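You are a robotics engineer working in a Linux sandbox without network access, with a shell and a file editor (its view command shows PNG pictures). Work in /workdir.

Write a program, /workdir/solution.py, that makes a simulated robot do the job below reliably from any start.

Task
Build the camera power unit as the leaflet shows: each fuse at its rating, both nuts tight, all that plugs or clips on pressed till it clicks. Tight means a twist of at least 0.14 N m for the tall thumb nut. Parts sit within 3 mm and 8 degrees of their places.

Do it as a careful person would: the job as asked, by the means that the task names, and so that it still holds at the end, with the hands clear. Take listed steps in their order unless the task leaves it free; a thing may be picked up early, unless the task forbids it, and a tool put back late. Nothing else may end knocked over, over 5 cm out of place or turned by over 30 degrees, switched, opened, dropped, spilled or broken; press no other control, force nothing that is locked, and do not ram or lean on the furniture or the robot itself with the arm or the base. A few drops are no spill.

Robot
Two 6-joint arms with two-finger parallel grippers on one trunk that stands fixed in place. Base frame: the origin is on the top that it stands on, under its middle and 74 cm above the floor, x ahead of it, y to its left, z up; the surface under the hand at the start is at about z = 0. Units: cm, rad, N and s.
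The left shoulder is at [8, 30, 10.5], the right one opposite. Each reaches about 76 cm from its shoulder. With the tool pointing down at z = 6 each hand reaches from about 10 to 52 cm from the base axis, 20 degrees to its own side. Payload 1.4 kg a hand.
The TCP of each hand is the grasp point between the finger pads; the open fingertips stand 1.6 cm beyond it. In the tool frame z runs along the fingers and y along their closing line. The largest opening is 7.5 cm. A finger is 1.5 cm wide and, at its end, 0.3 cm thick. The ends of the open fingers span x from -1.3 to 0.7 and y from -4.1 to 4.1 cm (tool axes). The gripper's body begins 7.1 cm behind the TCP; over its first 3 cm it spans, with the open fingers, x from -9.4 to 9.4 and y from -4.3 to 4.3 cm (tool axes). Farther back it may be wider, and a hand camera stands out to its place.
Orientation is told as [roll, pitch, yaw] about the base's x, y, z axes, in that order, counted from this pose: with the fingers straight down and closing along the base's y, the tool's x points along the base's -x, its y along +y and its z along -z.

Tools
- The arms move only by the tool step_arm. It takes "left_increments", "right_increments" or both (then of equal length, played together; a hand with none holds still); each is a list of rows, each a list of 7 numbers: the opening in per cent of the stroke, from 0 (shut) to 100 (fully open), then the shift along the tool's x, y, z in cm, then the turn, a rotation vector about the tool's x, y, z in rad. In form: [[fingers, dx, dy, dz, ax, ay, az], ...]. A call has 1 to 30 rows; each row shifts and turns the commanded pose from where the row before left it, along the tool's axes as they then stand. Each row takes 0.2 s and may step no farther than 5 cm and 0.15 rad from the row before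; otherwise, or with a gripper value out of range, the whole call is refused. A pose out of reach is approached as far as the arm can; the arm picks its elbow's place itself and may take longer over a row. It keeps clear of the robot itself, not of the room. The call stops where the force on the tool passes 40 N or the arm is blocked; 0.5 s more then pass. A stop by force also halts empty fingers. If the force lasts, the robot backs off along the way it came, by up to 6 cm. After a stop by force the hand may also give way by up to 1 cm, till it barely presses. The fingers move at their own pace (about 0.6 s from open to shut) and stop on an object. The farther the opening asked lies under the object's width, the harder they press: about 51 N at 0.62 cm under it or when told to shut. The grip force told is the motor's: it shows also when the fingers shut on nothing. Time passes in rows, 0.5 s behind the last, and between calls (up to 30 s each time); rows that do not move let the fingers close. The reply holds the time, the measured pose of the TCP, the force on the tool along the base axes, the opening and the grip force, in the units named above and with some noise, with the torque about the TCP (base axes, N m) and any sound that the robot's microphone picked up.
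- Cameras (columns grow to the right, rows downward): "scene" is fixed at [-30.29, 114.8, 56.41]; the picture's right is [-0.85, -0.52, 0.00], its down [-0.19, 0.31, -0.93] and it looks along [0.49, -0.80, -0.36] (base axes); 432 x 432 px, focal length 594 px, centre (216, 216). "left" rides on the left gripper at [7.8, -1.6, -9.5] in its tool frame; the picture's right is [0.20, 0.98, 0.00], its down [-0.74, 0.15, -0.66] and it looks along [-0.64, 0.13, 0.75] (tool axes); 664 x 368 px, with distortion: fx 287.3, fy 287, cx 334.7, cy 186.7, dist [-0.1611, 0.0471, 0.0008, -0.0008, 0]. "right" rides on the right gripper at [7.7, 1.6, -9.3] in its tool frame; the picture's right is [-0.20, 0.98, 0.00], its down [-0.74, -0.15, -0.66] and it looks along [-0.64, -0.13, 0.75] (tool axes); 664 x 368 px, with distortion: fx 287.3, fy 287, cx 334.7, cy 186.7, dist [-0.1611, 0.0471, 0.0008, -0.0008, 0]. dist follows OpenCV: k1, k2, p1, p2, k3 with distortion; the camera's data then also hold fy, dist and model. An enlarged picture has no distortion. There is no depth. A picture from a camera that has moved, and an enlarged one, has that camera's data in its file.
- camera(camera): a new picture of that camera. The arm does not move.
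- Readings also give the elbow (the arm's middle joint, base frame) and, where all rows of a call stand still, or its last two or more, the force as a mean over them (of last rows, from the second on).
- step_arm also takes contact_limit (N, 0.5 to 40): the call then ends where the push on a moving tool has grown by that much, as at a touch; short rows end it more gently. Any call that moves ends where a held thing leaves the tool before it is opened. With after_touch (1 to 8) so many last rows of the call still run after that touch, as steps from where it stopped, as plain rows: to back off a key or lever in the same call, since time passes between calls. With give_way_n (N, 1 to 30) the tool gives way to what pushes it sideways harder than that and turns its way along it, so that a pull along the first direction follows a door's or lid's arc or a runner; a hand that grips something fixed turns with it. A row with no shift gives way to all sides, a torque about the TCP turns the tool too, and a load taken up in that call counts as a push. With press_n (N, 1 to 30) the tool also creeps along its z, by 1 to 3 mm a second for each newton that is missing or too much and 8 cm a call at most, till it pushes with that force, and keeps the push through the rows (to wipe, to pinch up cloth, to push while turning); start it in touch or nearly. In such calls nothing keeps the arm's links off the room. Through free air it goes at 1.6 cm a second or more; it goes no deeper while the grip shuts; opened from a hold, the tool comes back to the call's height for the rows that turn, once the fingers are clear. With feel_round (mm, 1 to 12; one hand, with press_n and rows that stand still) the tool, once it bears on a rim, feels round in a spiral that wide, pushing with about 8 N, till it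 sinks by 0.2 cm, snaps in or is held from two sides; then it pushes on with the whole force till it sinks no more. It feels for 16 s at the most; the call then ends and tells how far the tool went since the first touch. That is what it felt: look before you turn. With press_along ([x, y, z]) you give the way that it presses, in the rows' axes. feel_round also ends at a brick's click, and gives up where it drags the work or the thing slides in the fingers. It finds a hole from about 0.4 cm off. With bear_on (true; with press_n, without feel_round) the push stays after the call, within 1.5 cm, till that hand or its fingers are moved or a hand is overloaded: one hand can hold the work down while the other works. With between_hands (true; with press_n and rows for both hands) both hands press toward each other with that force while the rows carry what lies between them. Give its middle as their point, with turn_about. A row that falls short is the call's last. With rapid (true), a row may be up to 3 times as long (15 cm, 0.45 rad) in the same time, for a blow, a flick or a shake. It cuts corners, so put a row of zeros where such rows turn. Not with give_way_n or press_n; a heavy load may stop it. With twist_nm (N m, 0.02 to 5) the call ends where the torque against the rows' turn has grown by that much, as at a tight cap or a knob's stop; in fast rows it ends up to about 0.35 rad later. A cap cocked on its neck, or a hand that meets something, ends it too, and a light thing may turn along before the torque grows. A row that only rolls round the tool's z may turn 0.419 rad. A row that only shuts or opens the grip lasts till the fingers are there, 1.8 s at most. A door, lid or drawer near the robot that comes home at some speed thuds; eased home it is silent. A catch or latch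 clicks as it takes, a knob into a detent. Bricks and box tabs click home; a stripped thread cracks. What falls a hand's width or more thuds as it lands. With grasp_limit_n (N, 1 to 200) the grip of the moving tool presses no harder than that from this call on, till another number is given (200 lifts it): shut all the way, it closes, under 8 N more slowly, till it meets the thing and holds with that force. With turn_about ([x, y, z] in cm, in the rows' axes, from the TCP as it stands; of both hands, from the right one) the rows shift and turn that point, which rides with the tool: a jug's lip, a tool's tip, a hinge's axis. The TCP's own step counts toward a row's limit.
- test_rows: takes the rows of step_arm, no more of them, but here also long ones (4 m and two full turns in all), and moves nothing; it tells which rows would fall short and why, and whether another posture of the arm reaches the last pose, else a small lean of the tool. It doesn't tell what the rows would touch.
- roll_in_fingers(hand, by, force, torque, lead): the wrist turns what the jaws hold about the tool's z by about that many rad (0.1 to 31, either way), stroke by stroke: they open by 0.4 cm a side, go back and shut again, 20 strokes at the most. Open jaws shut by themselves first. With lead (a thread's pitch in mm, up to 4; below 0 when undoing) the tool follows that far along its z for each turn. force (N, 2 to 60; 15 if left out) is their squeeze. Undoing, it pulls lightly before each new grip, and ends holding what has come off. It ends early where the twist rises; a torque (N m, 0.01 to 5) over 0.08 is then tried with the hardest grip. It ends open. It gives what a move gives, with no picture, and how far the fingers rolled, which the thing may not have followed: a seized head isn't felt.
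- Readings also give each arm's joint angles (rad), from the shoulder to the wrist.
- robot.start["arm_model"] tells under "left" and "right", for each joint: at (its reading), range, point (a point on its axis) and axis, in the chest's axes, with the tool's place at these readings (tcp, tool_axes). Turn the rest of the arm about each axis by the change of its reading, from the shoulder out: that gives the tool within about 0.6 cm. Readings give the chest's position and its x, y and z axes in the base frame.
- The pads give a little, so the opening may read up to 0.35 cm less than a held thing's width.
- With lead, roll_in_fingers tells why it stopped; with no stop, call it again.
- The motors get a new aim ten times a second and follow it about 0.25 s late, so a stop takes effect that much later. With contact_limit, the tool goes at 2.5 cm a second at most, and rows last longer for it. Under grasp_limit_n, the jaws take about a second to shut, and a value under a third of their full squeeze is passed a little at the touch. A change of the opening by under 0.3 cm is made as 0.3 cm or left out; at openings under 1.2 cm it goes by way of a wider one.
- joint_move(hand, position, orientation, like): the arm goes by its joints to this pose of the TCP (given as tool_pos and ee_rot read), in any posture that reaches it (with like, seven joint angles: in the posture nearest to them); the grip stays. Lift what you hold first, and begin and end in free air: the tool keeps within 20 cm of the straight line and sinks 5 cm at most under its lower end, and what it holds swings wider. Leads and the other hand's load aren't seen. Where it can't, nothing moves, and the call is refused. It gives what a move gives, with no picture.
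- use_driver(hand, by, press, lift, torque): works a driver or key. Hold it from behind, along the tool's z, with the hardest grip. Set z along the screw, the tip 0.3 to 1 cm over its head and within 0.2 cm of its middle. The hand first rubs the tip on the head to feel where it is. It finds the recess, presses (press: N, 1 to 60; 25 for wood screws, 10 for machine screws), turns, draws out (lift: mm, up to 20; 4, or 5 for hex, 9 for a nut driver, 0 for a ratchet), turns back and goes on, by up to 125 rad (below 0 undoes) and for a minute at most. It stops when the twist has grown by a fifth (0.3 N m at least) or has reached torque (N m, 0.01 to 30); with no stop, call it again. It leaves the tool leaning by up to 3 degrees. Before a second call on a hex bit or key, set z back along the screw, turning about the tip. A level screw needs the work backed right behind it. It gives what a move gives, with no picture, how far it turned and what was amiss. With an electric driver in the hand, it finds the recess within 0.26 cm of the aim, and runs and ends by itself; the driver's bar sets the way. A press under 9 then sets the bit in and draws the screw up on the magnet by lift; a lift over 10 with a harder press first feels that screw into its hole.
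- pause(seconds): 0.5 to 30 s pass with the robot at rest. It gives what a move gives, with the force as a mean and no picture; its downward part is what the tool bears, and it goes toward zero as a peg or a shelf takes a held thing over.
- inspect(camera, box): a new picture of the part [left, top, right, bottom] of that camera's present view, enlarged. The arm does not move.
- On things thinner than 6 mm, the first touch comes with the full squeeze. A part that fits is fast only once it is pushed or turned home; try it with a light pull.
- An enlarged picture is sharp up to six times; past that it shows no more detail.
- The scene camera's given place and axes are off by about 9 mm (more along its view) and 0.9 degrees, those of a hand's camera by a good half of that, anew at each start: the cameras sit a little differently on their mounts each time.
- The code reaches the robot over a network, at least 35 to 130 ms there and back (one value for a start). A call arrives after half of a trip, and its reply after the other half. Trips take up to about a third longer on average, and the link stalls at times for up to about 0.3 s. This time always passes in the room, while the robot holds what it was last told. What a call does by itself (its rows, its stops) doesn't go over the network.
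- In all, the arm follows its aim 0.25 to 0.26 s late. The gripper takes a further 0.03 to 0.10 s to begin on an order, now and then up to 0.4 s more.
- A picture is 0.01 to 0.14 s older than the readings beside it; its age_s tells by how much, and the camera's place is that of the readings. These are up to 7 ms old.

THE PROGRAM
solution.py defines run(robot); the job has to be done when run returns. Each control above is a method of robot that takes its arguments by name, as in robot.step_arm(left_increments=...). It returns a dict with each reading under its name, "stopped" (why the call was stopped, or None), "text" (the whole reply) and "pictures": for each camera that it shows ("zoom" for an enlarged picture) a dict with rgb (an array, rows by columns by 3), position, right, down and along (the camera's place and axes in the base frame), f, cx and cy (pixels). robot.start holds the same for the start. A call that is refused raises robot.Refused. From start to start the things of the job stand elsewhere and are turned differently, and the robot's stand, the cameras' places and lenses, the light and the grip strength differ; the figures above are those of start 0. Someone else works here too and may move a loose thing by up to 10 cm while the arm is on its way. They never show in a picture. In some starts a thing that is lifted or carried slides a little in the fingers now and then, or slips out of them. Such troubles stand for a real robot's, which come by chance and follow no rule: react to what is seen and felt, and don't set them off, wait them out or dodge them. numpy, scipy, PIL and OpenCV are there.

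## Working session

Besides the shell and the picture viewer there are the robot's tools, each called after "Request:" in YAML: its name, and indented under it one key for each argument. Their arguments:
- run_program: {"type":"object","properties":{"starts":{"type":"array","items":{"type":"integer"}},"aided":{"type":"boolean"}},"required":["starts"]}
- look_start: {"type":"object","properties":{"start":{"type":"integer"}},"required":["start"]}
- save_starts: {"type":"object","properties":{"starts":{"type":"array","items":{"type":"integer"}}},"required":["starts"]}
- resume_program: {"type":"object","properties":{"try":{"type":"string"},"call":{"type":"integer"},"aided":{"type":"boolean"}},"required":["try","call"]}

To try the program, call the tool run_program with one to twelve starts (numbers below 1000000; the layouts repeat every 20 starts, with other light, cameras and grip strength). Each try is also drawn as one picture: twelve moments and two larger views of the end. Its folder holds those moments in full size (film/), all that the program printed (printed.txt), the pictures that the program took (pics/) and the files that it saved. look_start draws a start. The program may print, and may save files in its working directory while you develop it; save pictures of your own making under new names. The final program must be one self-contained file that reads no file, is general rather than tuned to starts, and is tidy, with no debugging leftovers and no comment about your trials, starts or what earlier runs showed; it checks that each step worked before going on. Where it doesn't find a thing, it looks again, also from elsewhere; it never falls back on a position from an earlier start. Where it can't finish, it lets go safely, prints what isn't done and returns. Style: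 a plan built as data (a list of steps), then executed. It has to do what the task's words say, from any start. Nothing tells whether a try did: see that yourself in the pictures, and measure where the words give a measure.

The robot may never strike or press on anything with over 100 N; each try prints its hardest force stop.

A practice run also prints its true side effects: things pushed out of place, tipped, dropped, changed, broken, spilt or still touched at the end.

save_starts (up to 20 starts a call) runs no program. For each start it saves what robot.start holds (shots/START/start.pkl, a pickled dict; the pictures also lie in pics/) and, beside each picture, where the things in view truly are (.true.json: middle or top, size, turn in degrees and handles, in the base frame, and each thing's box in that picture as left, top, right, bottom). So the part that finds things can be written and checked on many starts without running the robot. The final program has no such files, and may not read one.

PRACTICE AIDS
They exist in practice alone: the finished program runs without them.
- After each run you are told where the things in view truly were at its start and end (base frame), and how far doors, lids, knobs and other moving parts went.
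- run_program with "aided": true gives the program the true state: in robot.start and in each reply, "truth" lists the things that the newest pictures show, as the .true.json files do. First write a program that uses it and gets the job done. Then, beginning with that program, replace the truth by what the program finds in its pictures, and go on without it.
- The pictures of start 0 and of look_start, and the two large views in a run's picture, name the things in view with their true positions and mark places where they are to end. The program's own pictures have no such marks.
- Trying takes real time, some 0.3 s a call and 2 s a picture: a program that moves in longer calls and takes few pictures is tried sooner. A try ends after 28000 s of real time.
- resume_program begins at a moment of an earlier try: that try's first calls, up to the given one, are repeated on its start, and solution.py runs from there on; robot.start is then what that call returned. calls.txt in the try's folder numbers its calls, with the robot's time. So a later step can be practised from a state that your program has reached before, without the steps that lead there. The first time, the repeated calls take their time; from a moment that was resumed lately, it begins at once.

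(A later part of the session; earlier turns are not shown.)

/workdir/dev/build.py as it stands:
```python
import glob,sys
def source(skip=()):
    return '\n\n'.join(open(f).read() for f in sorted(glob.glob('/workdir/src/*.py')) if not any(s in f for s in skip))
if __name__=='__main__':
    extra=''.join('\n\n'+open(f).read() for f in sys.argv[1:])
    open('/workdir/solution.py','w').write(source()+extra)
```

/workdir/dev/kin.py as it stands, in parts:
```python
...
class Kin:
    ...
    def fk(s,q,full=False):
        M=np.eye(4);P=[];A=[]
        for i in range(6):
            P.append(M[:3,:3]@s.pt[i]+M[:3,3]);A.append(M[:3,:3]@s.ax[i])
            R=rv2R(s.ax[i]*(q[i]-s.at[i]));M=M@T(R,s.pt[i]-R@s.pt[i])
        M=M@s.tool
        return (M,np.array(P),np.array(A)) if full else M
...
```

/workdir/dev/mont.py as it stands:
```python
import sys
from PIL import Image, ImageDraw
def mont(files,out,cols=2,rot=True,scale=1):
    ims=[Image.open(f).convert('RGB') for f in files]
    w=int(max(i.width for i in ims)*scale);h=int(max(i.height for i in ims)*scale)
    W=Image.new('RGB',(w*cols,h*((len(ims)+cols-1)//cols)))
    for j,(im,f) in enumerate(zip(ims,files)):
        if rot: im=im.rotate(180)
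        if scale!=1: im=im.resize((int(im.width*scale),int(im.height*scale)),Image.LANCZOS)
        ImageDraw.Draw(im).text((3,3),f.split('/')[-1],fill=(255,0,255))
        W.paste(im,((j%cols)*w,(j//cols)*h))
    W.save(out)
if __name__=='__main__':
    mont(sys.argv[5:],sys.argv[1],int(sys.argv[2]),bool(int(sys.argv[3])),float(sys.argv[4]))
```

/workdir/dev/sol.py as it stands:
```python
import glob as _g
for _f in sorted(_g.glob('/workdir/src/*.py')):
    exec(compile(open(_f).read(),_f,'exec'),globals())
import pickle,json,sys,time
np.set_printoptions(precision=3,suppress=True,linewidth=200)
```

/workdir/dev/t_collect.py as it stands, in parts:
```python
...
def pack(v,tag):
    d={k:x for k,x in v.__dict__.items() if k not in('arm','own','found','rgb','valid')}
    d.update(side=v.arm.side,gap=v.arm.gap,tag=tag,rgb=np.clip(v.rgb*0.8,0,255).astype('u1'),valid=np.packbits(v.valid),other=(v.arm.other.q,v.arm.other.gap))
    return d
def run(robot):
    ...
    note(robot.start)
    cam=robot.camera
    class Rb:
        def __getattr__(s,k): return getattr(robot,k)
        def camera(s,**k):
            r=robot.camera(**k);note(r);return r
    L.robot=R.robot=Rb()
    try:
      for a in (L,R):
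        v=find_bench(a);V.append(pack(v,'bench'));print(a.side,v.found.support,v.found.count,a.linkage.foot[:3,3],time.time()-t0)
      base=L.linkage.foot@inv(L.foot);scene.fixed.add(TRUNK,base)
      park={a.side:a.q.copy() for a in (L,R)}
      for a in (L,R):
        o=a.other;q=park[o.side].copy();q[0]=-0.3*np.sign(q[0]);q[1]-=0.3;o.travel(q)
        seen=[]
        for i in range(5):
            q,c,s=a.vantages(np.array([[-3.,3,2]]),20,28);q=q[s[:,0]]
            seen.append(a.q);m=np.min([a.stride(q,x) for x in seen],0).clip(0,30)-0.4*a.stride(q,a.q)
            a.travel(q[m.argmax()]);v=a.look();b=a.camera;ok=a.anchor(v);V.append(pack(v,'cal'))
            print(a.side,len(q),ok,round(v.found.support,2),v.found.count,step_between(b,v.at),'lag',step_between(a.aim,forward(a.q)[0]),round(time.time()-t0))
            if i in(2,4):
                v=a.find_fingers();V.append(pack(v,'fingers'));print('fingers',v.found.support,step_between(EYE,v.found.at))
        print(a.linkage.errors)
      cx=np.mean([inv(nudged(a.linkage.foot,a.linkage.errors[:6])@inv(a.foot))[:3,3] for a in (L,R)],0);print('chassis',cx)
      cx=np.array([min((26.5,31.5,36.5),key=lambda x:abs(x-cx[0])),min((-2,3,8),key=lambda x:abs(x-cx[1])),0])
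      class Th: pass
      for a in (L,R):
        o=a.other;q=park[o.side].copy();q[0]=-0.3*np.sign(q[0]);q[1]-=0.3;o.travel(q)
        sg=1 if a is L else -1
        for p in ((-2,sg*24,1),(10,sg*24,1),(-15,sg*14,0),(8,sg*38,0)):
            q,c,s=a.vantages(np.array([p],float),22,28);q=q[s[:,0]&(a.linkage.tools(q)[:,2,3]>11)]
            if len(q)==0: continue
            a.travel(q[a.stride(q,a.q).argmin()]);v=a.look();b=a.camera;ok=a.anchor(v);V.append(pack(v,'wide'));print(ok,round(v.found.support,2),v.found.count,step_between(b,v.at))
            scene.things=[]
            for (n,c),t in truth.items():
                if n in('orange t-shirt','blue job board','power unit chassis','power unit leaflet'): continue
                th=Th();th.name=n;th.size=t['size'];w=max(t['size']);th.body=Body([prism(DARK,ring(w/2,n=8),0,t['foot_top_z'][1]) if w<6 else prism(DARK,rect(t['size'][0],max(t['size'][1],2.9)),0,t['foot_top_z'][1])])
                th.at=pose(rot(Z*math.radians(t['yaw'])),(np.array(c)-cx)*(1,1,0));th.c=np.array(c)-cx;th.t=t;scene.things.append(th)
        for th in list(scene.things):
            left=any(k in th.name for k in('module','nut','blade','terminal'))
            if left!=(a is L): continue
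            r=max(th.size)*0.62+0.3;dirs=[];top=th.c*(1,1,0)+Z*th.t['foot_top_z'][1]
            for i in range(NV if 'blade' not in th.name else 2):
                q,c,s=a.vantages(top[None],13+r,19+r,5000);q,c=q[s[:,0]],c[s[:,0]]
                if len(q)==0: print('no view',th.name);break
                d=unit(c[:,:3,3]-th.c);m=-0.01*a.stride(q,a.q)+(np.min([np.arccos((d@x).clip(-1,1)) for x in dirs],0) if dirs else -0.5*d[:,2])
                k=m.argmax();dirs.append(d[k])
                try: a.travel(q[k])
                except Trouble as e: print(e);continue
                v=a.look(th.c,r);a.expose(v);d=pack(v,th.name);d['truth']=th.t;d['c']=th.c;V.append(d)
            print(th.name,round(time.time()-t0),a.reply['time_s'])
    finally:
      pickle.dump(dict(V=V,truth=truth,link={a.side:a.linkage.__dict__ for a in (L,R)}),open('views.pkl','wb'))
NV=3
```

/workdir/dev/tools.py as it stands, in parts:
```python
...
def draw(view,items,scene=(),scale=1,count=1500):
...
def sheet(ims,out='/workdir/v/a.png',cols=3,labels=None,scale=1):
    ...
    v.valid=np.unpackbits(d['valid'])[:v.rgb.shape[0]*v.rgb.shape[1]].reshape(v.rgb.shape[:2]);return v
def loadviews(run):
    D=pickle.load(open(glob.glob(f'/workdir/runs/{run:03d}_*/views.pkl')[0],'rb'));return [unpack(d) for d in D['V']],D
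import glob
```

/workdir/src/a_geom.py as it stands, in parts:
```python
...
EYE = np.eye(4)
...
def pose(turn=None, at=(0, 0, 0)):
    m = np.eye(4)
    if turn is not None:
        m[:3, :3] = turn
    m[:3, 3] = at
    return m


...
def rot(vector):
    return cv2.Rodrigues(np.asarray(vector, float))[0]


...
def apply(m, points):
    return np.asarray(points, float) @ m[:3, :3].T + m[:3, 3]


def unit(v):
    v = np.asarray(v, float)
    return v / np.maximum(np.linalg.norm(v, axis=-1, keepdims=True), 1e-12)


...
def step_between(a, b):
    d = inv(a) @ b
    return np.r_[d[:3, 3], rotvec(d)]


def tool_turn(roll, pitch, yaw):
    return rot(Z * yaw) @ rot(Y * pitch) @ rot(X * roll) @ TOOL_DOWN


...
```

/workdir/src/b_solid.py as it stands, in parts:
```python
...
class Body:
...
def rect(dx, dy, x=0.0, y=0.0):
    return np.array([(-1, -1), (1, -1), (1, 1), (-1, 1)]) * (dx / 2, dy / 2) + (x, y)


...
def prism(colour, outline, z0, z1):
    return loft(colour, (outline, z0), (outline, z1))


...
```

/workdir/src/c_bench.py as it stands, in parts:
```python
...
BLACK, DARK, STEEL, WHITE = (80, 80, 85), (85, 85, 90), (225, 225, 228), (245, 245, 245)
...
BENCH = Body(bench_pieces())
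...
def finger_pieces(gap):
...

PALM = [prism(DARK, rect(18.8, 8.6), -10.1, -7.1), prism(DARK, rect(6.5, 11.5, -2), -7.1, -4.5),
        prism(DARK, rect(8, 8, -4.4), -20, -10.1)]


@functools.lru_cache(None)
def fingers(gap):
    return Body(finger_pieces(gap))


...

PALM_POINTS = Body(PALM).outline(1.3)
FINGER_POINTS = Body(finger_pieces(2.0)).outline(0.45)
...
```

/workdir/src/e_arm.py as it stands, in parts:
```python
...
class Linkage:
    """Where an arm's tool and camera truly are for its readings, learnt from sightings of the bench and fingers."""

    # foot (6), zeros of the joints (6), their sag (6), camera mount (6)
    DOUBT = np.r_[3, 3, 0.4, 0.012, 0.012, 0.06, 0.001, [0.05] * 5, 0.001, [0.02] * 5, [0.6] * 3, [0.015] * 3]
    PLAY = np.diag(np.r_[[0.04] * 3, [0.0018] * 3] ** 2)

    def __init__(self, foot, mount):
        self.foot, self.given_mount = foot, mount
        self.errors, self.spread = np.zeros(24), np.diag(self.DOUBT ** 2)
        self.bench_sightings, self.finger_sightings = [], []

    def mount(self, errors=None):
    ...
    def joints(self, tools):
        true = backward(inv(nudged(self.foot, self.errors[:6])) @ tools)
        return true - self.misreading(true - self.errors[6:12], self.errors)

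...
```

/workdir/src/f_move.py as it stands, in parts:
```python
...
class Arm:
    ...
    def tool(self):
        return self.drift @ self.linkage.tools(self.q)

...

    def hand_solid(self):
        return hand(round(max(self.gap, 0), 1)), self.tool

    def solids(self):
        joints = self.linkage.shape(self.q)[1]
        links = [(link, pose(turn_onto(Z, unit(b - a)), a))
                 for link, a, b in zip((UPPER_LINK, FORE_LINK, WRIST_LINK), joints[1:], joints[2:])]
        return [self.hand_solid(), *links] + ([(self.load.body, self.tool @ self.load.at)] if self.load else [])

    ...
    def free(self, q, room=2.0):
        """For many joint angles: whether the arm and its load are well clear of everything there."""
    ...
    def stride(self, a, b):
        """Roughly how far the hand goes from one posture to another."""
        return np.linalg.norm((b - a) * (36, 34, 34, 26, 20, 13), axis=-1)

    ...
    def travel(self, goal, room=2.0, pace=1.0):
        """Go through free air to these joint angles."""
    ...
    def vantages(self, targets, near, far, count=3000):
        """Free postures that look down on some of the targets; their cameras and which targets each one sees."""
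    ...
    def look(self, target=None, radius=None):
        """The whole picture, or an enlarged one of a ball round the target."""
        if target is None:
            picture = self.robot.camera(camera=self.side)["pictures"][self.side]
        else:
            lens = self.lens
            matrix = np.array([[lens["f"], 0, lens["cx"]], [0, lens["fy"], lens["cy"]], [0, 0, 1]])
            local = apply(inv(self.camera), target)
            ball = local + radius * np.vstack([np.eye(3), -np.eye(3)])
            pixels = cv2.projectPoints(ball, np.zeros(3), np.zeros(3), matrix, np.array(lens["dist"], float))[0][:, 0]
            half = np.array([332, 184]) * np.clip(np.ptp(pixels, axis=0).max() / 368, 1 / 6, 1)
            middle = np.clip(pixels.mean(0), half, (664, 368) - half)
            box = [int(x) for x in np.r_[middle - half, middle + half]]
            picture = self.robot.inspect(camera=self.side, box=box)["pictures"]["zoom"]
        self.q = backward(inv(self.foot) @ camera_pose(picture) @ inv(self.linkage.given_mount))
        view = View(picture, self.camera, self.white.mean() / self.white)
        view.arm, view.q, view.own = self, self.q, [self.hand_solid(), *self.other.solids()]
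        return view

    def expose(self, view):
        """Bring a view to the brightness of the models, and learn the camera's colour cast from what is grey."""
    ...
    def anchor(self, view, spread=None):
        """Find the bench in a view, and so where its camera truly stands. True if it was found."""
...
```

View /workdir/v/a.png

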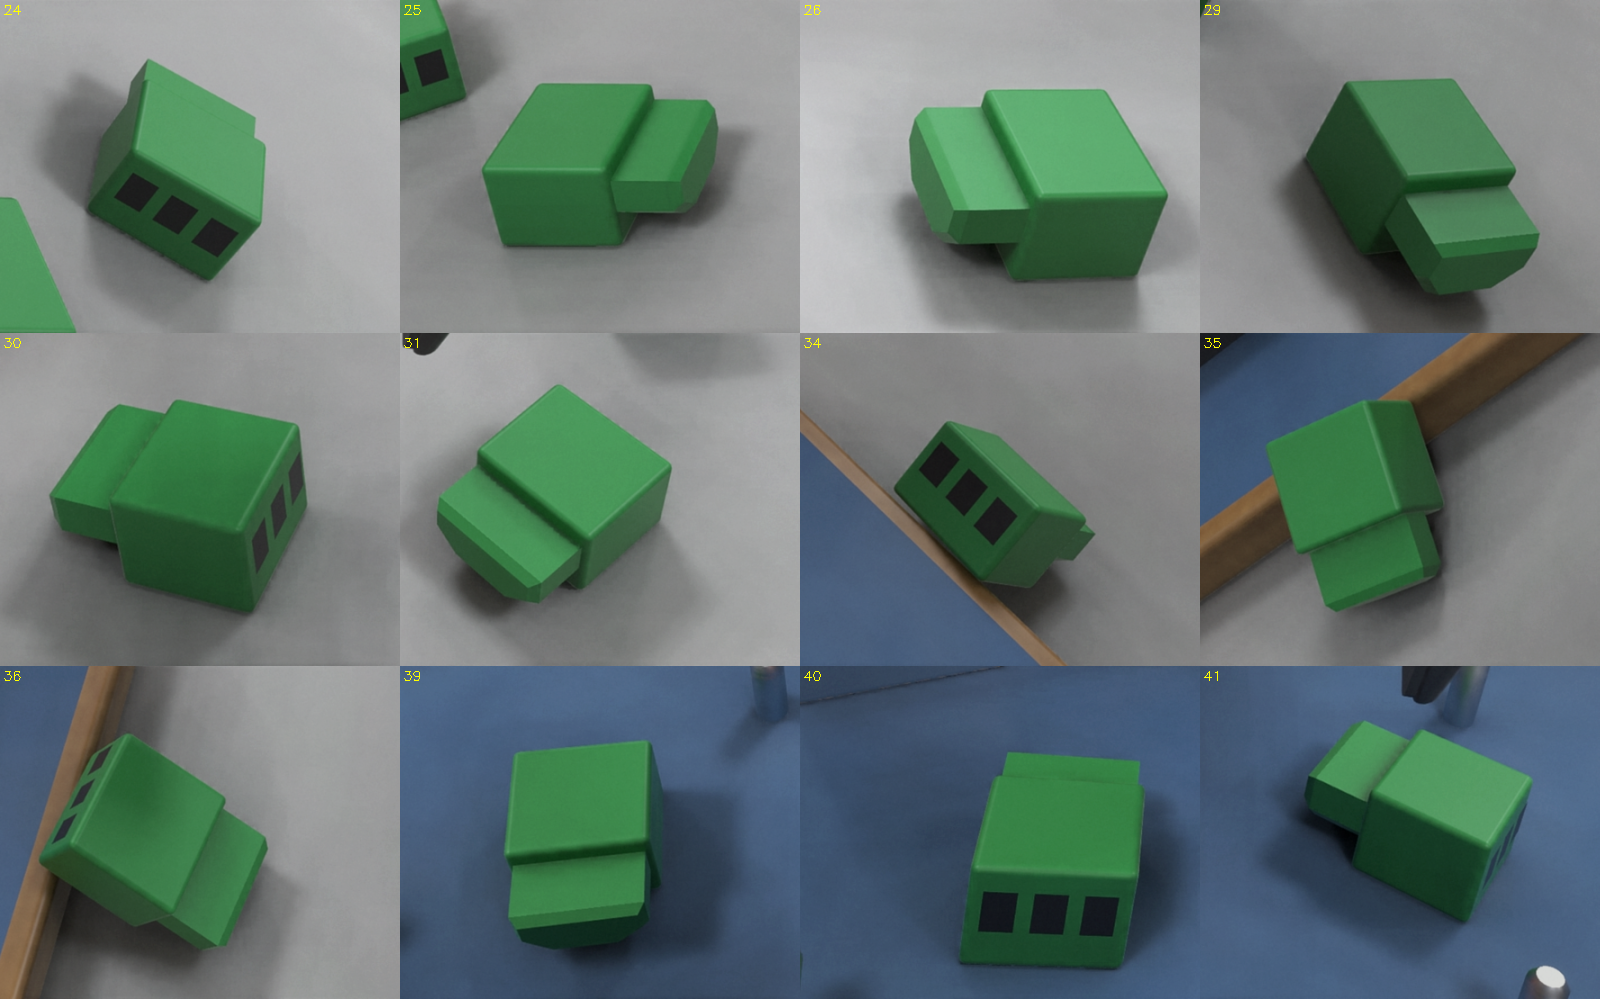

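View /workdir/v/b.png

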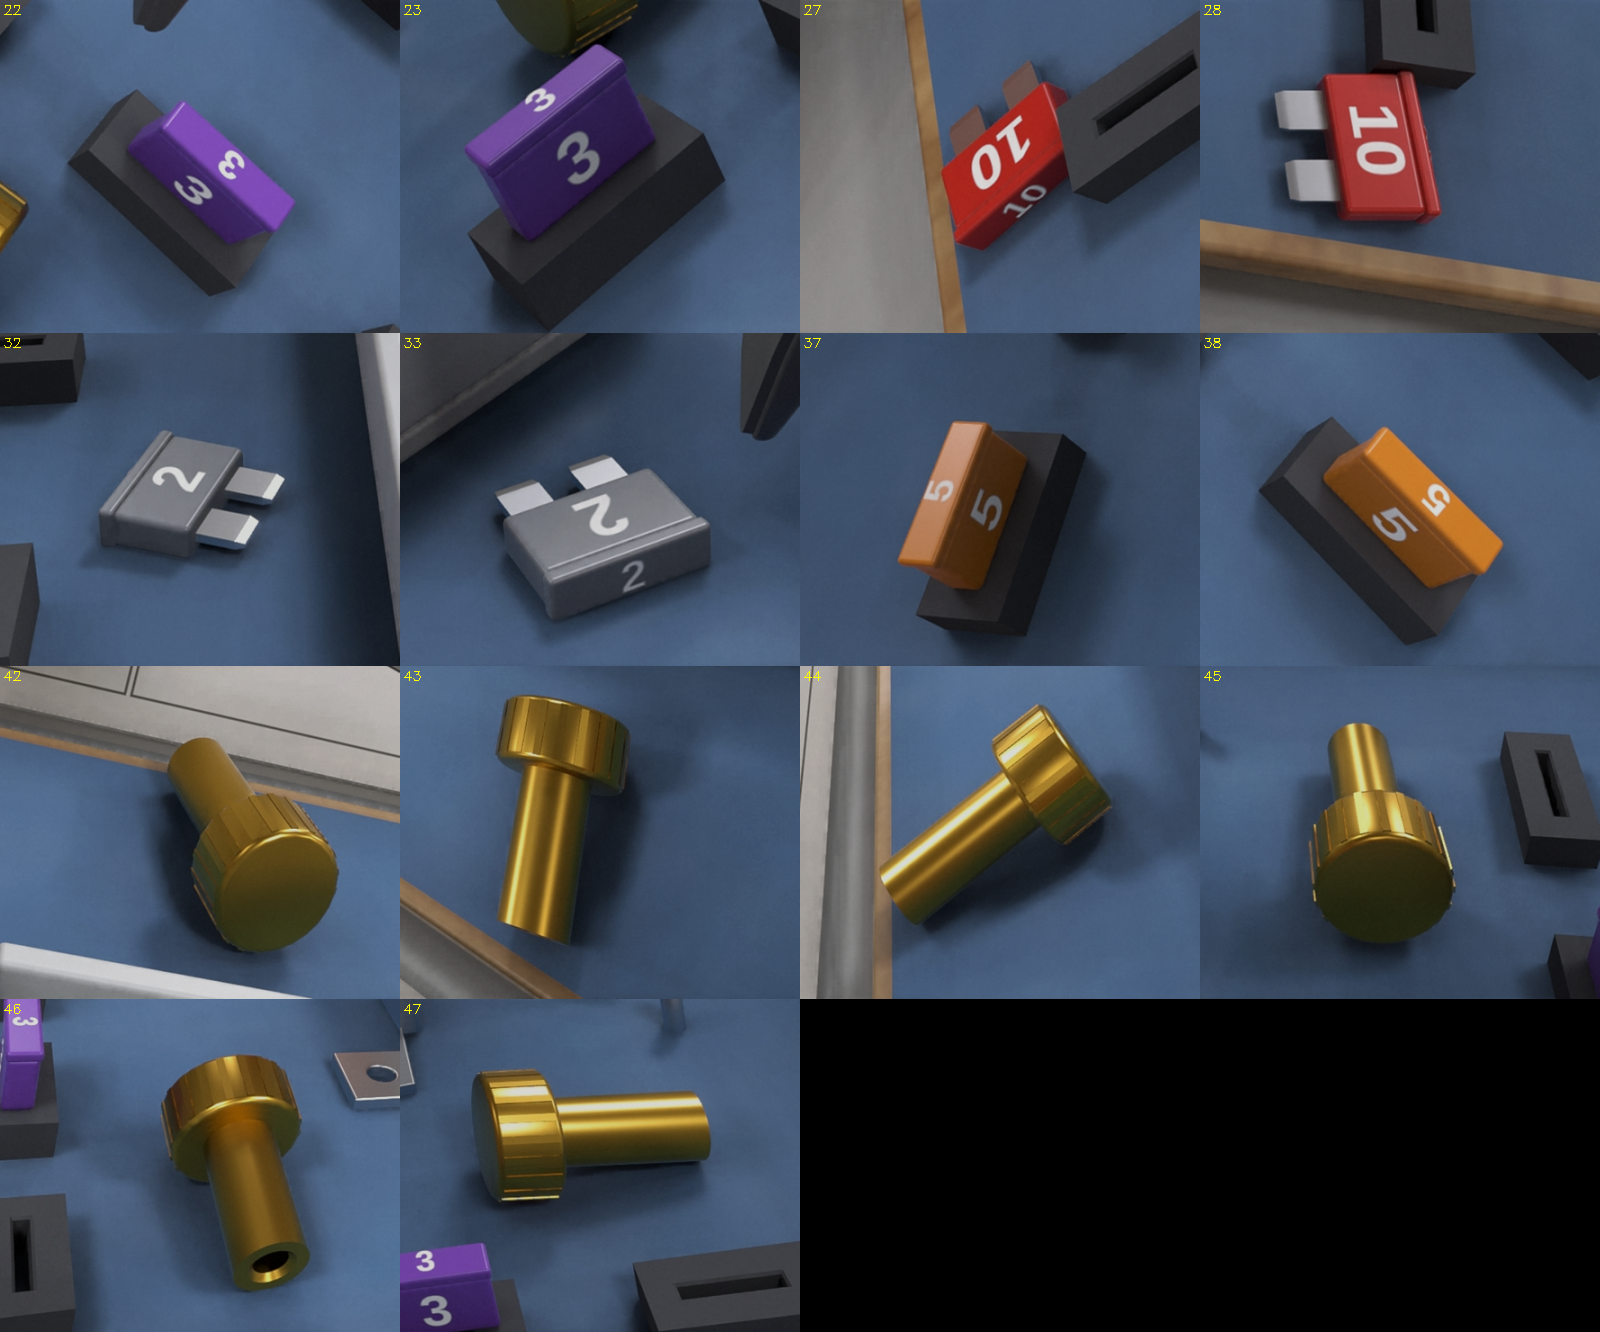

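View /workdir/v/c.png

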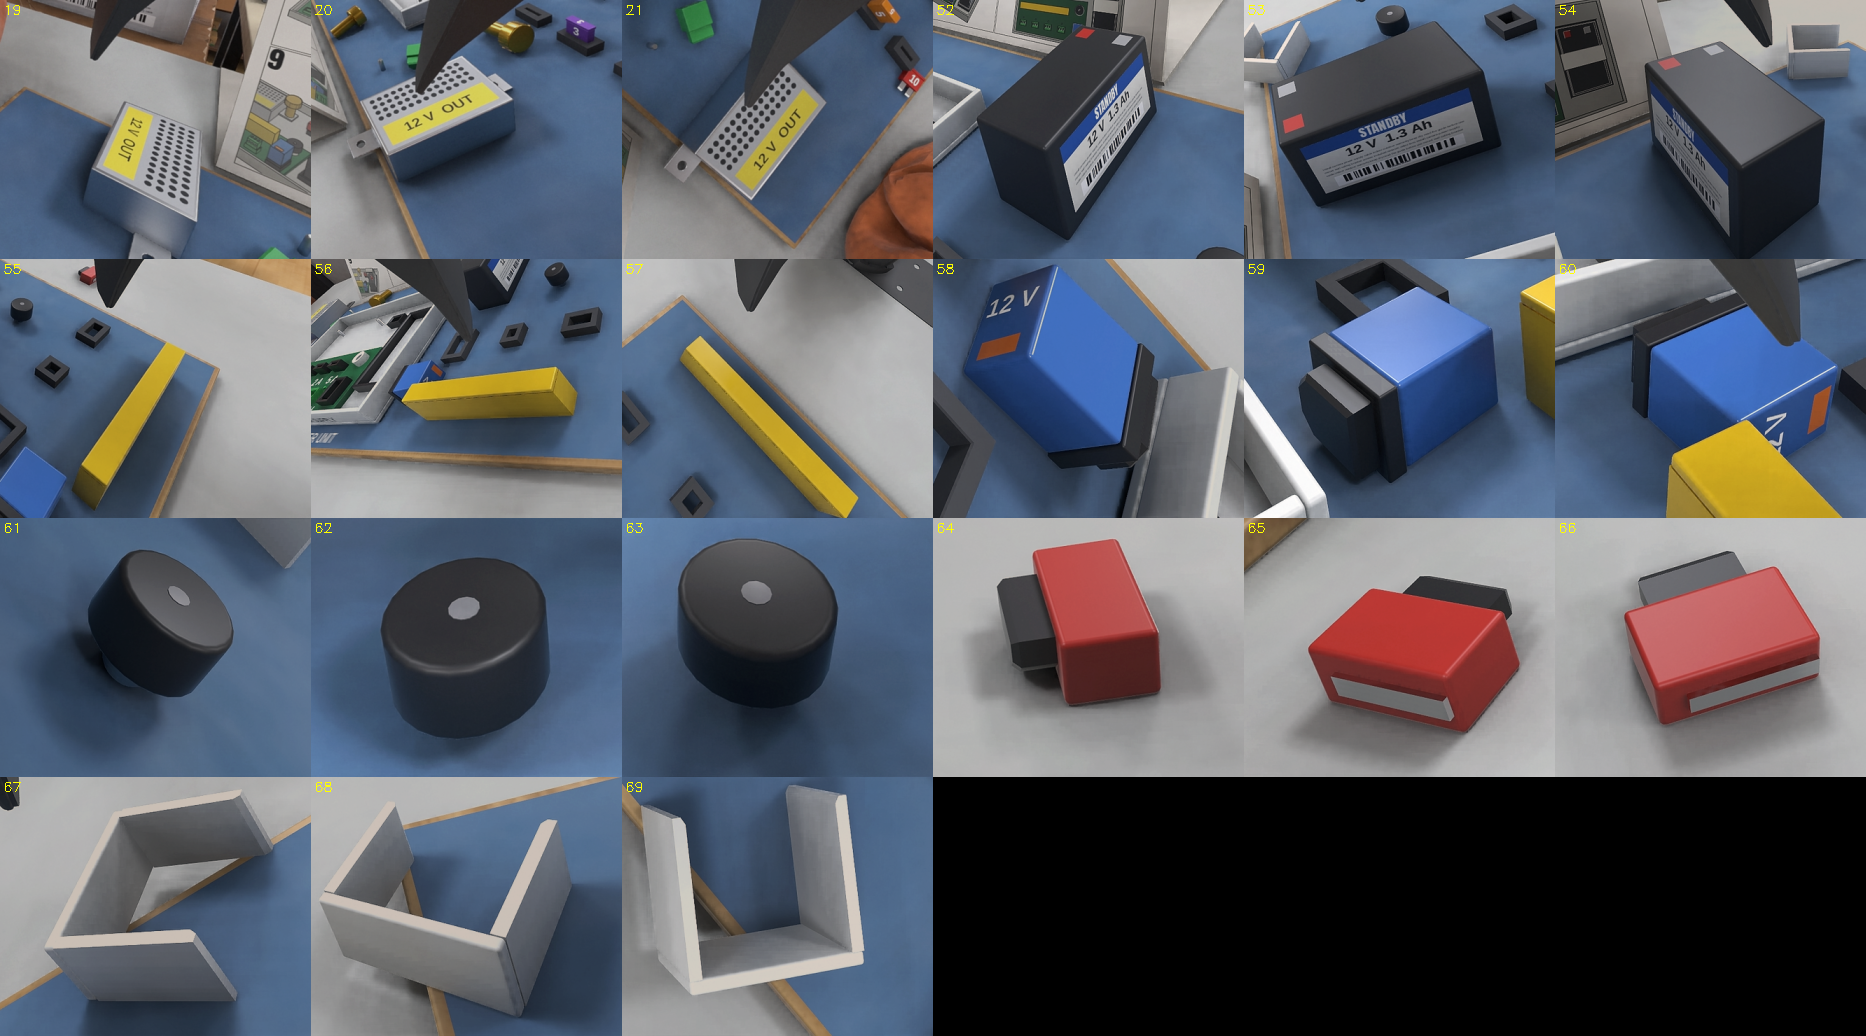

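```bash
cd /workdir; python3 - <<'E'
s=open('src/c_bench.py').read()
s=s.replace('''@functools.lru_cache(None)
def hand(gap):
    return Body(finger_pieces(gap) + PALM)
''','''@functools.lru_cache(None)
def hand(gap, with_camera=True):
    return Body(finger_pieces(gap) + PALM + (CAMERA_HOUSING if with_camera else []))
''').replace('''PALM = [prism(DARK, rect(18.8, 8.6), -10.1, -7.1), prism(DARK, rect(6.5, 11.5, -2), -7.1, -4.5),
        prism(DARK, rect(8, 8, -4.4), -20, -10.1)]''','''PALM = [prism(DARK, rect(10.4, 8.6, -4.2), -10.1, -7.1), prism(DARK, rect(6.5, 11.5, -2), -7.1, -4.5),
        prism(DARK, rect(8, 8, -4.4), -20, -10.1)]
CAMERA_HOUSING = [prism(DARK, rect(8.4, 8.6, 5.2), -12, -7.1)]''').replace("Body(PALM).outline","Body(PALM + CAMERA_HOUSING).outline")
open('src/c_bench.py','w').write(s)
s=open('src/f_move.py').read()
s=s.replace('''    def hand_solid(self):
        return hand(round(max(self.gap, 0), 1)), self.tool
''','''    def hand_solid(self, with_camera=True):
        return hand(round(max(self.gap, 0), 1), with_camera), self.tool
''').replace("[self.hand_solid(), *self.other.solids()]","[self.hand_solid(False), *self.other.solids()]")
open('src/f_move.py','w').write(s)
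s=open('src/e_arm.py').read()
s=s.replace("np.r_[3, 3, 0.4, 0.012, 0.012, 0.06,","np.r_[5, 5, 0.4, 0.012, 0.012, 0.1,")
open('src/e_arm.py','w').write(s)
s=open('dev/t_collect.py').read()
s=s.replace("for i in range(5):","for i in range(6):").replace("if i in(2,4)","if i in(3,5)")
s=s.replace("        for th in list(scene.things):","""        for p in ([(-3.5,y,1.4) for y in (20.5,30)]+[(9.5,17,1.5)] if a is L else [(-1,-20,1.4),(-1,-29,1.4)])+[(5.8,sg*5+5.7,2.2),(5,-4,2.2),(-5,-3,2.6)]:
            p=np.array(p,float);dirs=[]
            for i in range(2):
                q,c,s=a.vantages(p[None],15,20,5000);q,c=q[s[:,0]],c[s[:,0]]
                if len(q)==0: break
                d=unit(c[:,:3,3]-p);m=-0.01*a.stride(q,a.q)+(np.min([np.arccos((d@x).clip(-1,1)) for x in dirs],0) if dirs else d[:,2])
                k=m.argmax();dirs.append(d[k]);a.travel(q[k]);v=a.look();b=a.camera;ok=a.anchor(v);V.append(pack(v,'wide'));print(ok,round(v.found.support,2),v.found.count,step_between(b,v.at))
                v=a.look(p,5 if abs(p[1])>15 else 2.5);a.expose(v);V.append(pack(v,'holder'))
        for th in list(scene.things):""")
s=s.replace("    finally:","""      for a in (L,R):
        o=a.other;sg=1 if a is L else -1
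        for rl,pt in ((0,-1.3),(1.5,-1.3),(-1.5,-1.3),(0,-0.2)):
            q=park[o.side].copy();q[0]=-0.3*np.sign(q[0]);q[1]-=0.3;o.travel(q)
            T=pose(tool_turn(0,pt,-sg*0.9)@rot(Z*rl),base[:3,3]+(30,sg*1,16));q=a.linkage.joints(T)
            if not a.free(q[None])[0]: print('no hand pose',q);continue
            a.travel(q);p=apply(a.tool,(0,0,-8.));dirs=[]
            for i in range(2):
                q,c,s=o.vantages(p[None],20,28,12000);q,c=q[s[:,0]],c[s[:,0]]
                if len(q)==0: print('no hand view');break
                d=unit(c[:,:3,3]-p);m=-0.002*o.stride(q,o.q)+(np.min([np.arccos((d@x).clip(-1,1)) for x in dirs],0) if dirs else np.abs(d@a.tool[:3,:2]).max(1))
                k=m.argmax();dirs.append(d[k])
                try: o.travel(q[k])
                except Trouble as e: print(e);continue
                v=o.look(p,12);V.append(pack(v,'hand'));V[-1]['tool']=a.tool
    finally:""")
s=s.replace("            print(th.name,","            print(th.name,").replace("range(NV if 'blade' not in th.name else 2)","range(NV if 'blade' not in th.name else 1)")
open('dev/t_collect.py','w').write(s)
E
python3 dev/build.py dev/t_collect.py
```

```text
(no output)
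```

Request:
run_program:
  starts: [0,7]
  aided: true

```text
start 0: the program crashed; ended at 15 s after 10 calls; force stops 0; side effects: none; picture: runs/012_start0/film.png
truly, at the start (base frame, cm): supply module middle [46.3, 36.8, 2.3], turned 122.0 degrees; standby block battery middle [45.5, -12.0, 3.5], turned -90.0 degrees; purple blade fuse middle [36.0, 31.0, 1.9], turned -90.0 degrees; terminal block middle [20.1, 19.7, 0.6], turned -124.0 degrees; red blade fuse middle [32.3, 50.0, 0.3], turned -19.0 degrees; terminal block middle [24.3, 16.5, 1.2], turned -94.0 degrees; grey blade fuse middle [34.1, 24.6, 1.2], turned -95.0 degrees; terminal block middle [20.6, 32.9, 0.6], turned -81.0 degrees; orange blade fuse middle [33.4, 38.0, 1.2], turned 143.0 degrees; terminal block middle [30.0, 26.5, 2.2], turned -90.0 degrees; fuse guard middle [31.0, -14.4, 1.6], turned -90.0 degrees; plug-in relay middle [49.5, 3.3, 2.0], turned -52.0 degrees; round buzzer middle [42.8, -22.7, 1.9], turned 136.0 degrees; tamper contact middle [28.6, -27.0, 1.5], turned 114.0 degrees; tall thumb nut middle [48.8, 21.6, 1.8], turned -82.0 degrees; tall thumb nut middle [43.0, 25.0, 2.9], turned -90.0 degrees
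truly, at the end (base frame, cm): supply module middle [46.3, 36.8, 2.3], turned 122.0 degrees; standby block battery middle [45.5, -12.0, 3.5], turned -90.0 degrees; purple blade fuse middle [36.0, 31.0, 1.9], turned -90.0 degrees; terminal block middle [20.1, 19.7, 0.6], turned -124.0 degrees; red blade fuse middle [32.3, 50.0, 0.3], turned -19.0 degrees; terminal block middle [24.3, 16.5, 1.2], turned -94.0 degrees; grey blade fuse middle [34.1, 24.6, 1.2], turned -95.0 degrees; terminal block middle [20.6, 32.9, 0.6], turned -81.0 degrees; orange blade fuse middle [33.4, 38.0, 1.2], turned 143.0 degrees; terminal block middle [30.0, 26.5, 2.2], turned -90.0 degrees; fuse guard middle [31.0, -14.4, 1.6], turned -90.0 degrees; plug-in relay middle [49.5, 3.3, 2.0], turned -52.0 degrees; round buzzer middle [42.8, -22.7, 1.9], turned 136.0 degrees; tamper contact middle [28.6, -27.0, 1.5], turned 114.0 degrees; tall thumb nut middle [48.8, 21.6, 1.8], turned -82.0 degrees; tall thumb nut middle [43.0, 25.0, 2.9], turned -90.0 degrees
left 0.3910799032777502 993 [-29.574  21.126  10.51 ] 2.925649404525757
Traceback (most recent call last):
  File "solution.py", line 991, in run
    v=find_bench(a);V.append(pack(v,'bench'));print(a.side,v.found.support,v.found.count,a.linkage.foot[:3,3],time.time()-t0)
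  File "solution.py", line 968, in find_bench
    raise Trouble("the chassis was not found")
<run_path>.Trouble: the chassis was not found

start 7: the program ran to its end; ended at 433 s after 252 calls; force stops 0; side effects: none; picture: runs/012_start7/film.png
truly, at the start (base frame, cm): supply module middle [50.1, 31.2, 2.3], turned 12.0 degrees; standby block battery middle [48.0, -18.8, 3.5], turned -17.0 degrees; purple blade fuse middle [33.1, 25.2, 1.2], turned 120.0 degrees; terminal block middle [32.9, 32.8, 1.5], turned 163.0 degrees; red blade fuse middle [38.3, 35.8, 1.2], turned -58.0 degrees; terminal block middle [20.4, 14.9, 0.6], turned 160.0 degrees; grey blade fuse middle [33.0, 21.6, 1.2], turned 22.0 degrees; terminal block middle [16.2, 27.2, 0.6], turned -49.0 degrees; orange blade fuse middle [36.0, 30.5, 1.9], turned -90.0 degrees; terminal block middle [50.1, 15.0, 1.5], turned 41.0 degrees; fuse guard middle [27.7, -32.4, 1.6], turned 86.0 degrees; plug-in relay middle [31.6, -16.2, 2.0], turned 102.0 degrees; round buzzer middle [32.2, -35.4, 1.0], turned -4.0 degrees; tamper contact middle [42.8, -29.9, 1.5], turned 9.0 degrees; tall thumb nut middle [49.0, 20.0, 2.9], turned -90.0 degrees; tall thumb nut middle [41.5, 22.4, 1.8], turned 57.0 degrees
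truly, at the end (base frame, cm): supply module middle [50.1, 31.2, 2.3], turned 12.0 degrees; standby block battery middle [48.0, -18.8, 3.5], turned -17.0 degrees; purple blade fuse middle [33.1, 25.2, 1.2], turned 120.0 degrees; terminal block middle [32.9, 32.8, 1.5], turned 163.0 degrees; terminal block middle [20.4, 14.9, 0.6], turned 160.0 degrees; grey blade fuse middle [33.0, 21.6, 1.2], turned 22.0 degrees; terminal block middle [16.2, 27.2, 0.6], turned -49.0 degrees; terminal block middle [50.1, 15.0, 1.5], turned 41.0 degrees; fuse guard middle [27.7, -32.4, 1.6], turned 86.0 degrees; plug-in relay middle [31.6, -16.2, 2.0], turned 102.0 degrees; round buzzer middle [32.2, -35.4, 1.0], turned -4.0 degrees; tamper contact middle [42.8, -29.9, 1.5], turned 9.0 degrees; tall thumb nut middle [49.0, 20.0, 2.9], turned -90.0 degrees; tall thumb nut middle [41.5, 22.4, 1.8], turned 57.0 degrees; battery clip middle [49.3, -33.2, 2.1], turned -142.0 degrees; power unit chassis middle [36.5, 3.0, 2.1], turned -90.0 degrees
[-0.117  0.096 -0.042  0.004  0.001 -0.006] 47
right 438 True 0.42 1070 [-0.001  0.08   0.136  0.003 -0.    -0.003] lag [ 0.225  0.146  0.069  0.004 -0.002 -0.009] 50
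fingers 0.38494164961590277 [-0.106 -0.011  0.034  0.001  0.007  0.003]
[ 0.023  2.016  0.188  0.002 -0.012  0.028  0.     0.026 -0.004 -0.002 -0.023  0.039  0.     0.    -0.002  0.013  0.008  0.013 -0.536 -0.267 -0.498 -0.003  0.005  0.01 ]
chassis [36.631  3.094 -0.562]
True 0.41 393 [ 0.325  0.052 -0.607 -0.008  0.002 -0.005]
True 0.42 207 [ 0.102  0.148 -0.555  0.002 -0.005  0.003]
True 0.42 1102 [ 0.003  0.079  0.17   0.001 -0.004  0.002]
True 0.46 581 [ 0.39  -0.117 -0.097 -0.006 -0.004 -0.008]
True 0.44 814 [ 0.386 -0.036 -0.061 -0.006 -0.008 -0.005]
True 0.49 460 [-0.042  0.222 -0.138  0.02  -0.002 -0.003]
True 0.38 320 [ 0.069 -0.024  0.179 -0.     0.001  0.004]
False 0.63 30 [0. 0. 0. 0. 0. 0.]
True 0.4 263 [-0.205 -0.175 -0.009 -0.004  0.008  0.004]
True 0.46 1029 [-0.217 -0.192 -0.112  0.     0.     0.001]
False 0.19 379 [0. 0. 0. 0. 0. 0.]
True 0.35 910 [ 0.215 -0.279 -0.083  0.004 -0.002  0.008]
True 0.35 890 [ 0.106 -0.142  0.431 -0.002  0.001  0.004]
True 0.32 871 [-0.145  0.098  0.319 -0.001 -0.001  0.   ]
True 0.39 1227 [ 0.004 -0.069  0.298  0.    -0.003 -0.003]
True 0.41 990 [0.063 0.043 0.174 0.003 0.    0.002]
supply module 114 126.8
purple blade fuse 117 129.4
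terminal block 125 139.4
red blade fuse 127 140.8
terminal block 137 153.2
grey blade fuse 139 155.4
terminal block 148 165.4
orange blade fuse 151 169.2
terminal block 162 181.1
tall thumb nut 172 193.2
tall thumb nut 179 201.4
True 0.32 219 [ 0.386  0.311  0.382  0.003 -0.006  0.003]
True 0.49 796 [-0.187 -0.076 -0.022  0.002  0.001 -0.001]
True 0.47 194 [-0.118  0.273 -0.556  0.002 -0.009 -0.003]
True 0.61 114 [-0.294  0.119 -0.323 -0.003  0.003  0.001]
True 0.34 762 [ 0.087  0.028  0.022  0.009 -0.002  0.006]
True 0.49 187 [-0.24   0.176 -0.103  0.005 -0.008 -0.001]
True 0.42 792 [-0.015  0.062  0.026  0.004 -0.001 -0.   ]
True 0.39 1031 [-0.065  0.049  0.288 -0.001  0.005  0.001]
True 0.4 914 [-0.026  0.163  0.12   0.003  0.     0.007]
True 0.42 916 [-0.145 -0.083 -0.029  0.003 -0.001 -0.001]
True 0.52 858 [ 0.062  0.012  0.082 -0.004 -0.001  0.002]
True 0.45 957 [-0.012  0.037  0.092 -0.001  0.001  0.002]
True 0.45 915 [ 0.038  0.038  0.091  0.002 -0.002 -0.   ]
standby block battery 232 259.0
fuse guard 242 271.5
plug-in relay 252 284.1
round buzzer 263 295.8
tamper contact 273 307.4
battery clip 281 316.2
```

```bash
cd /workdir; tail -n 70 runs/012_start0/printed.txt | cut -c1-150; tail -n 8 runs/013_start7/printed.txt | cut -c1-150
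```

```text
left 0.3910799032777502 993 [-29.574  21.126  10.51 ] 2.925649404525757
Traceback (most recent call last):
  File "solution.py", line 991, in run
    v=find_bench(a);V.append(pack(v,'bench'));print(a.side,v.found.support,v.found.count,a.linkage.foot[:3,3],time.time()-t0)
  File "solution.py", line 968, in find_bench
    raise Trouble("the chassis was not found")
<run_path>.Trouble: the chassis was not foundtail: cannot open 'runs/013_start7/printed.txt' for reading: No such file or directory
```

```bash
cd /workdir; head -22 runs/012_start7/printed.txt | cut -c1-170; ls runs/012_start0/pics; python3 dev/mont.py v/a.png 3 1 0.7 runs/012_start0/pics/0*_right.png; cd dev; sed -i 's/def loadviews(run):/def loadviews(run,start="*"):/; s/{run:03d}_\*/{run:03d}_start{start}/' tools.py; python3 -c "
from tools import *
V,D=loadviews(12,7)
W=[v for v in V if v.tag in('wide',)]
sheet([draw(v,[(BENCH,EYE)],v.__dict__.get('own',[])) for v in W[:12]],'/workdir/v/b.png',cols=3,scale=0.7,labels=[V.index(v) for v in W])
"
```

```text
left 0.34058675523372434 847 [-29.349  26.928  10.49 ] 3.3513128757476807
right 0.2979810708923392 1082 [-30.634 -35.087  10.49 ] 8.92007851600647
left 552 True 0.41 1010 [ 0.137  0.023 -0.542  0.01  -0.023 -0.009] lag [-0.038 -0.062 -0.122  0.    -0.006  0.004] 14
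left 538 True 0.41 1034 [ 1.046 -0.056 -0.354 -0.005 -0.    -0.012] lag [-0.006 -0.012 -0.11  -0.006 -0.    -0.004] 18
left 553 True 0.37 891 [-0.026  0.072 -0.148  0.001  0.    -0.001] lag [-0.08  -0.077 -0.145  0.001  0.004 -0.   ] 21
left 561 True 0.41 935 [ 0.046  0.046 -0.027  0.003 -0.004  0.003] lag [-0.049  0.    -0.202 -0.     0.003 -0.   ] 23
fingers 0.33780595647828077 [-0.18  -0.085  0.169 -0.     0.015 -0.002]
left 594 True 0.47 1161 [-0.124  0.15   0.112  0.003  0.004  0.008] lag [ 0.073  0.128 -0.098 -0.     0.003 -0.006] 26
left 577 True 0.38 1007 [-0.064  0.283  0.122  0.005  0.    -0.002] lag [ 0.029 -0.095 -0.09  -0.002 -0.006 -0.009] 30
fingers 0.3930197051263561 [-0.048 -0.01   0.028 -0.002  0.006 -0.001]
[-1.479 -0.059  0.128 -0.001 -0.011  0.022  0.     0.018  0.001 -0.024  0.005  0.034  0.    -0.006  0.003  0.003  0.001  0.022  0.435 -0.178 -1.181 -0.014 -0.006 -0.   ]
right 439 True 0.47 1049 [ 0.428 -0.162  0.205  0.016 -0.013  0.001] lag [-0.005 -0.025 -0.042  0.007 -0.002  0.006] 36
right 459 True 0.41 990 [-0.017 -0.47  -0.2   -0.005  0.006  0.004] lag [-0.004 -0.096 -0.001  0.004  0.002 -0.005] 38
right 458 True 0.39 923 [-0.129  0.114  0.183  0.009 -0.    -0.007] lag [ 0.139 -0.18   0.02  -0.001 -0.004  0.01 ] 42
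right 433 True 0.37 1121 [ 0.156  0.054  0.057  0.005  0.002 -0.002] lag [-0.026  0.024  0.033 -0.001  0.005  0.004] 44
fingers 0.3990262455827891 [-0.254 -0.028  0.197  0.003  0.011  0.005]
right 425 True 0.43 1079 [ 0.128  0.21   0.186  0.005 -0.    -0.007] lag [-0.117  0.096 -0.042  0.004  0.001 -0.006] 47
right 438 True 0.42 1070 [-0.001  0.08   0.136  0.003 -0.    -0.003] lag [ 0.225  0.146  0.069  0.004 -0.002 -0.009] 50
fingers 0.38494164961590277 [-0.106 -0.011  0.034  0.001  0.007  0.003]
[ 0.023  2.016  0.188  0.002 -0.012  0.028  0.     0.026 -0.004 -0.002 -0.023  0.039  0.     0.    -0.002  0.013  0.008  0.013 -0.536 -0.267 -0.498 -0.003  0.005  0.01 ]
chassis [36.631  3.094 -0.562]
True 0.41 393 [ 0.325  0.052 -0.607 -0.008  0.002 -0.005]
000_left.json
000_left.png
000_right.json
000_right.png
000_scene.json
000_scene.png
002_left.json
002_left.png
005_right.json
005_right.png
007_right.json
007_right.png
010_right.json
010_right.png
012_right.json
012_right.png
```

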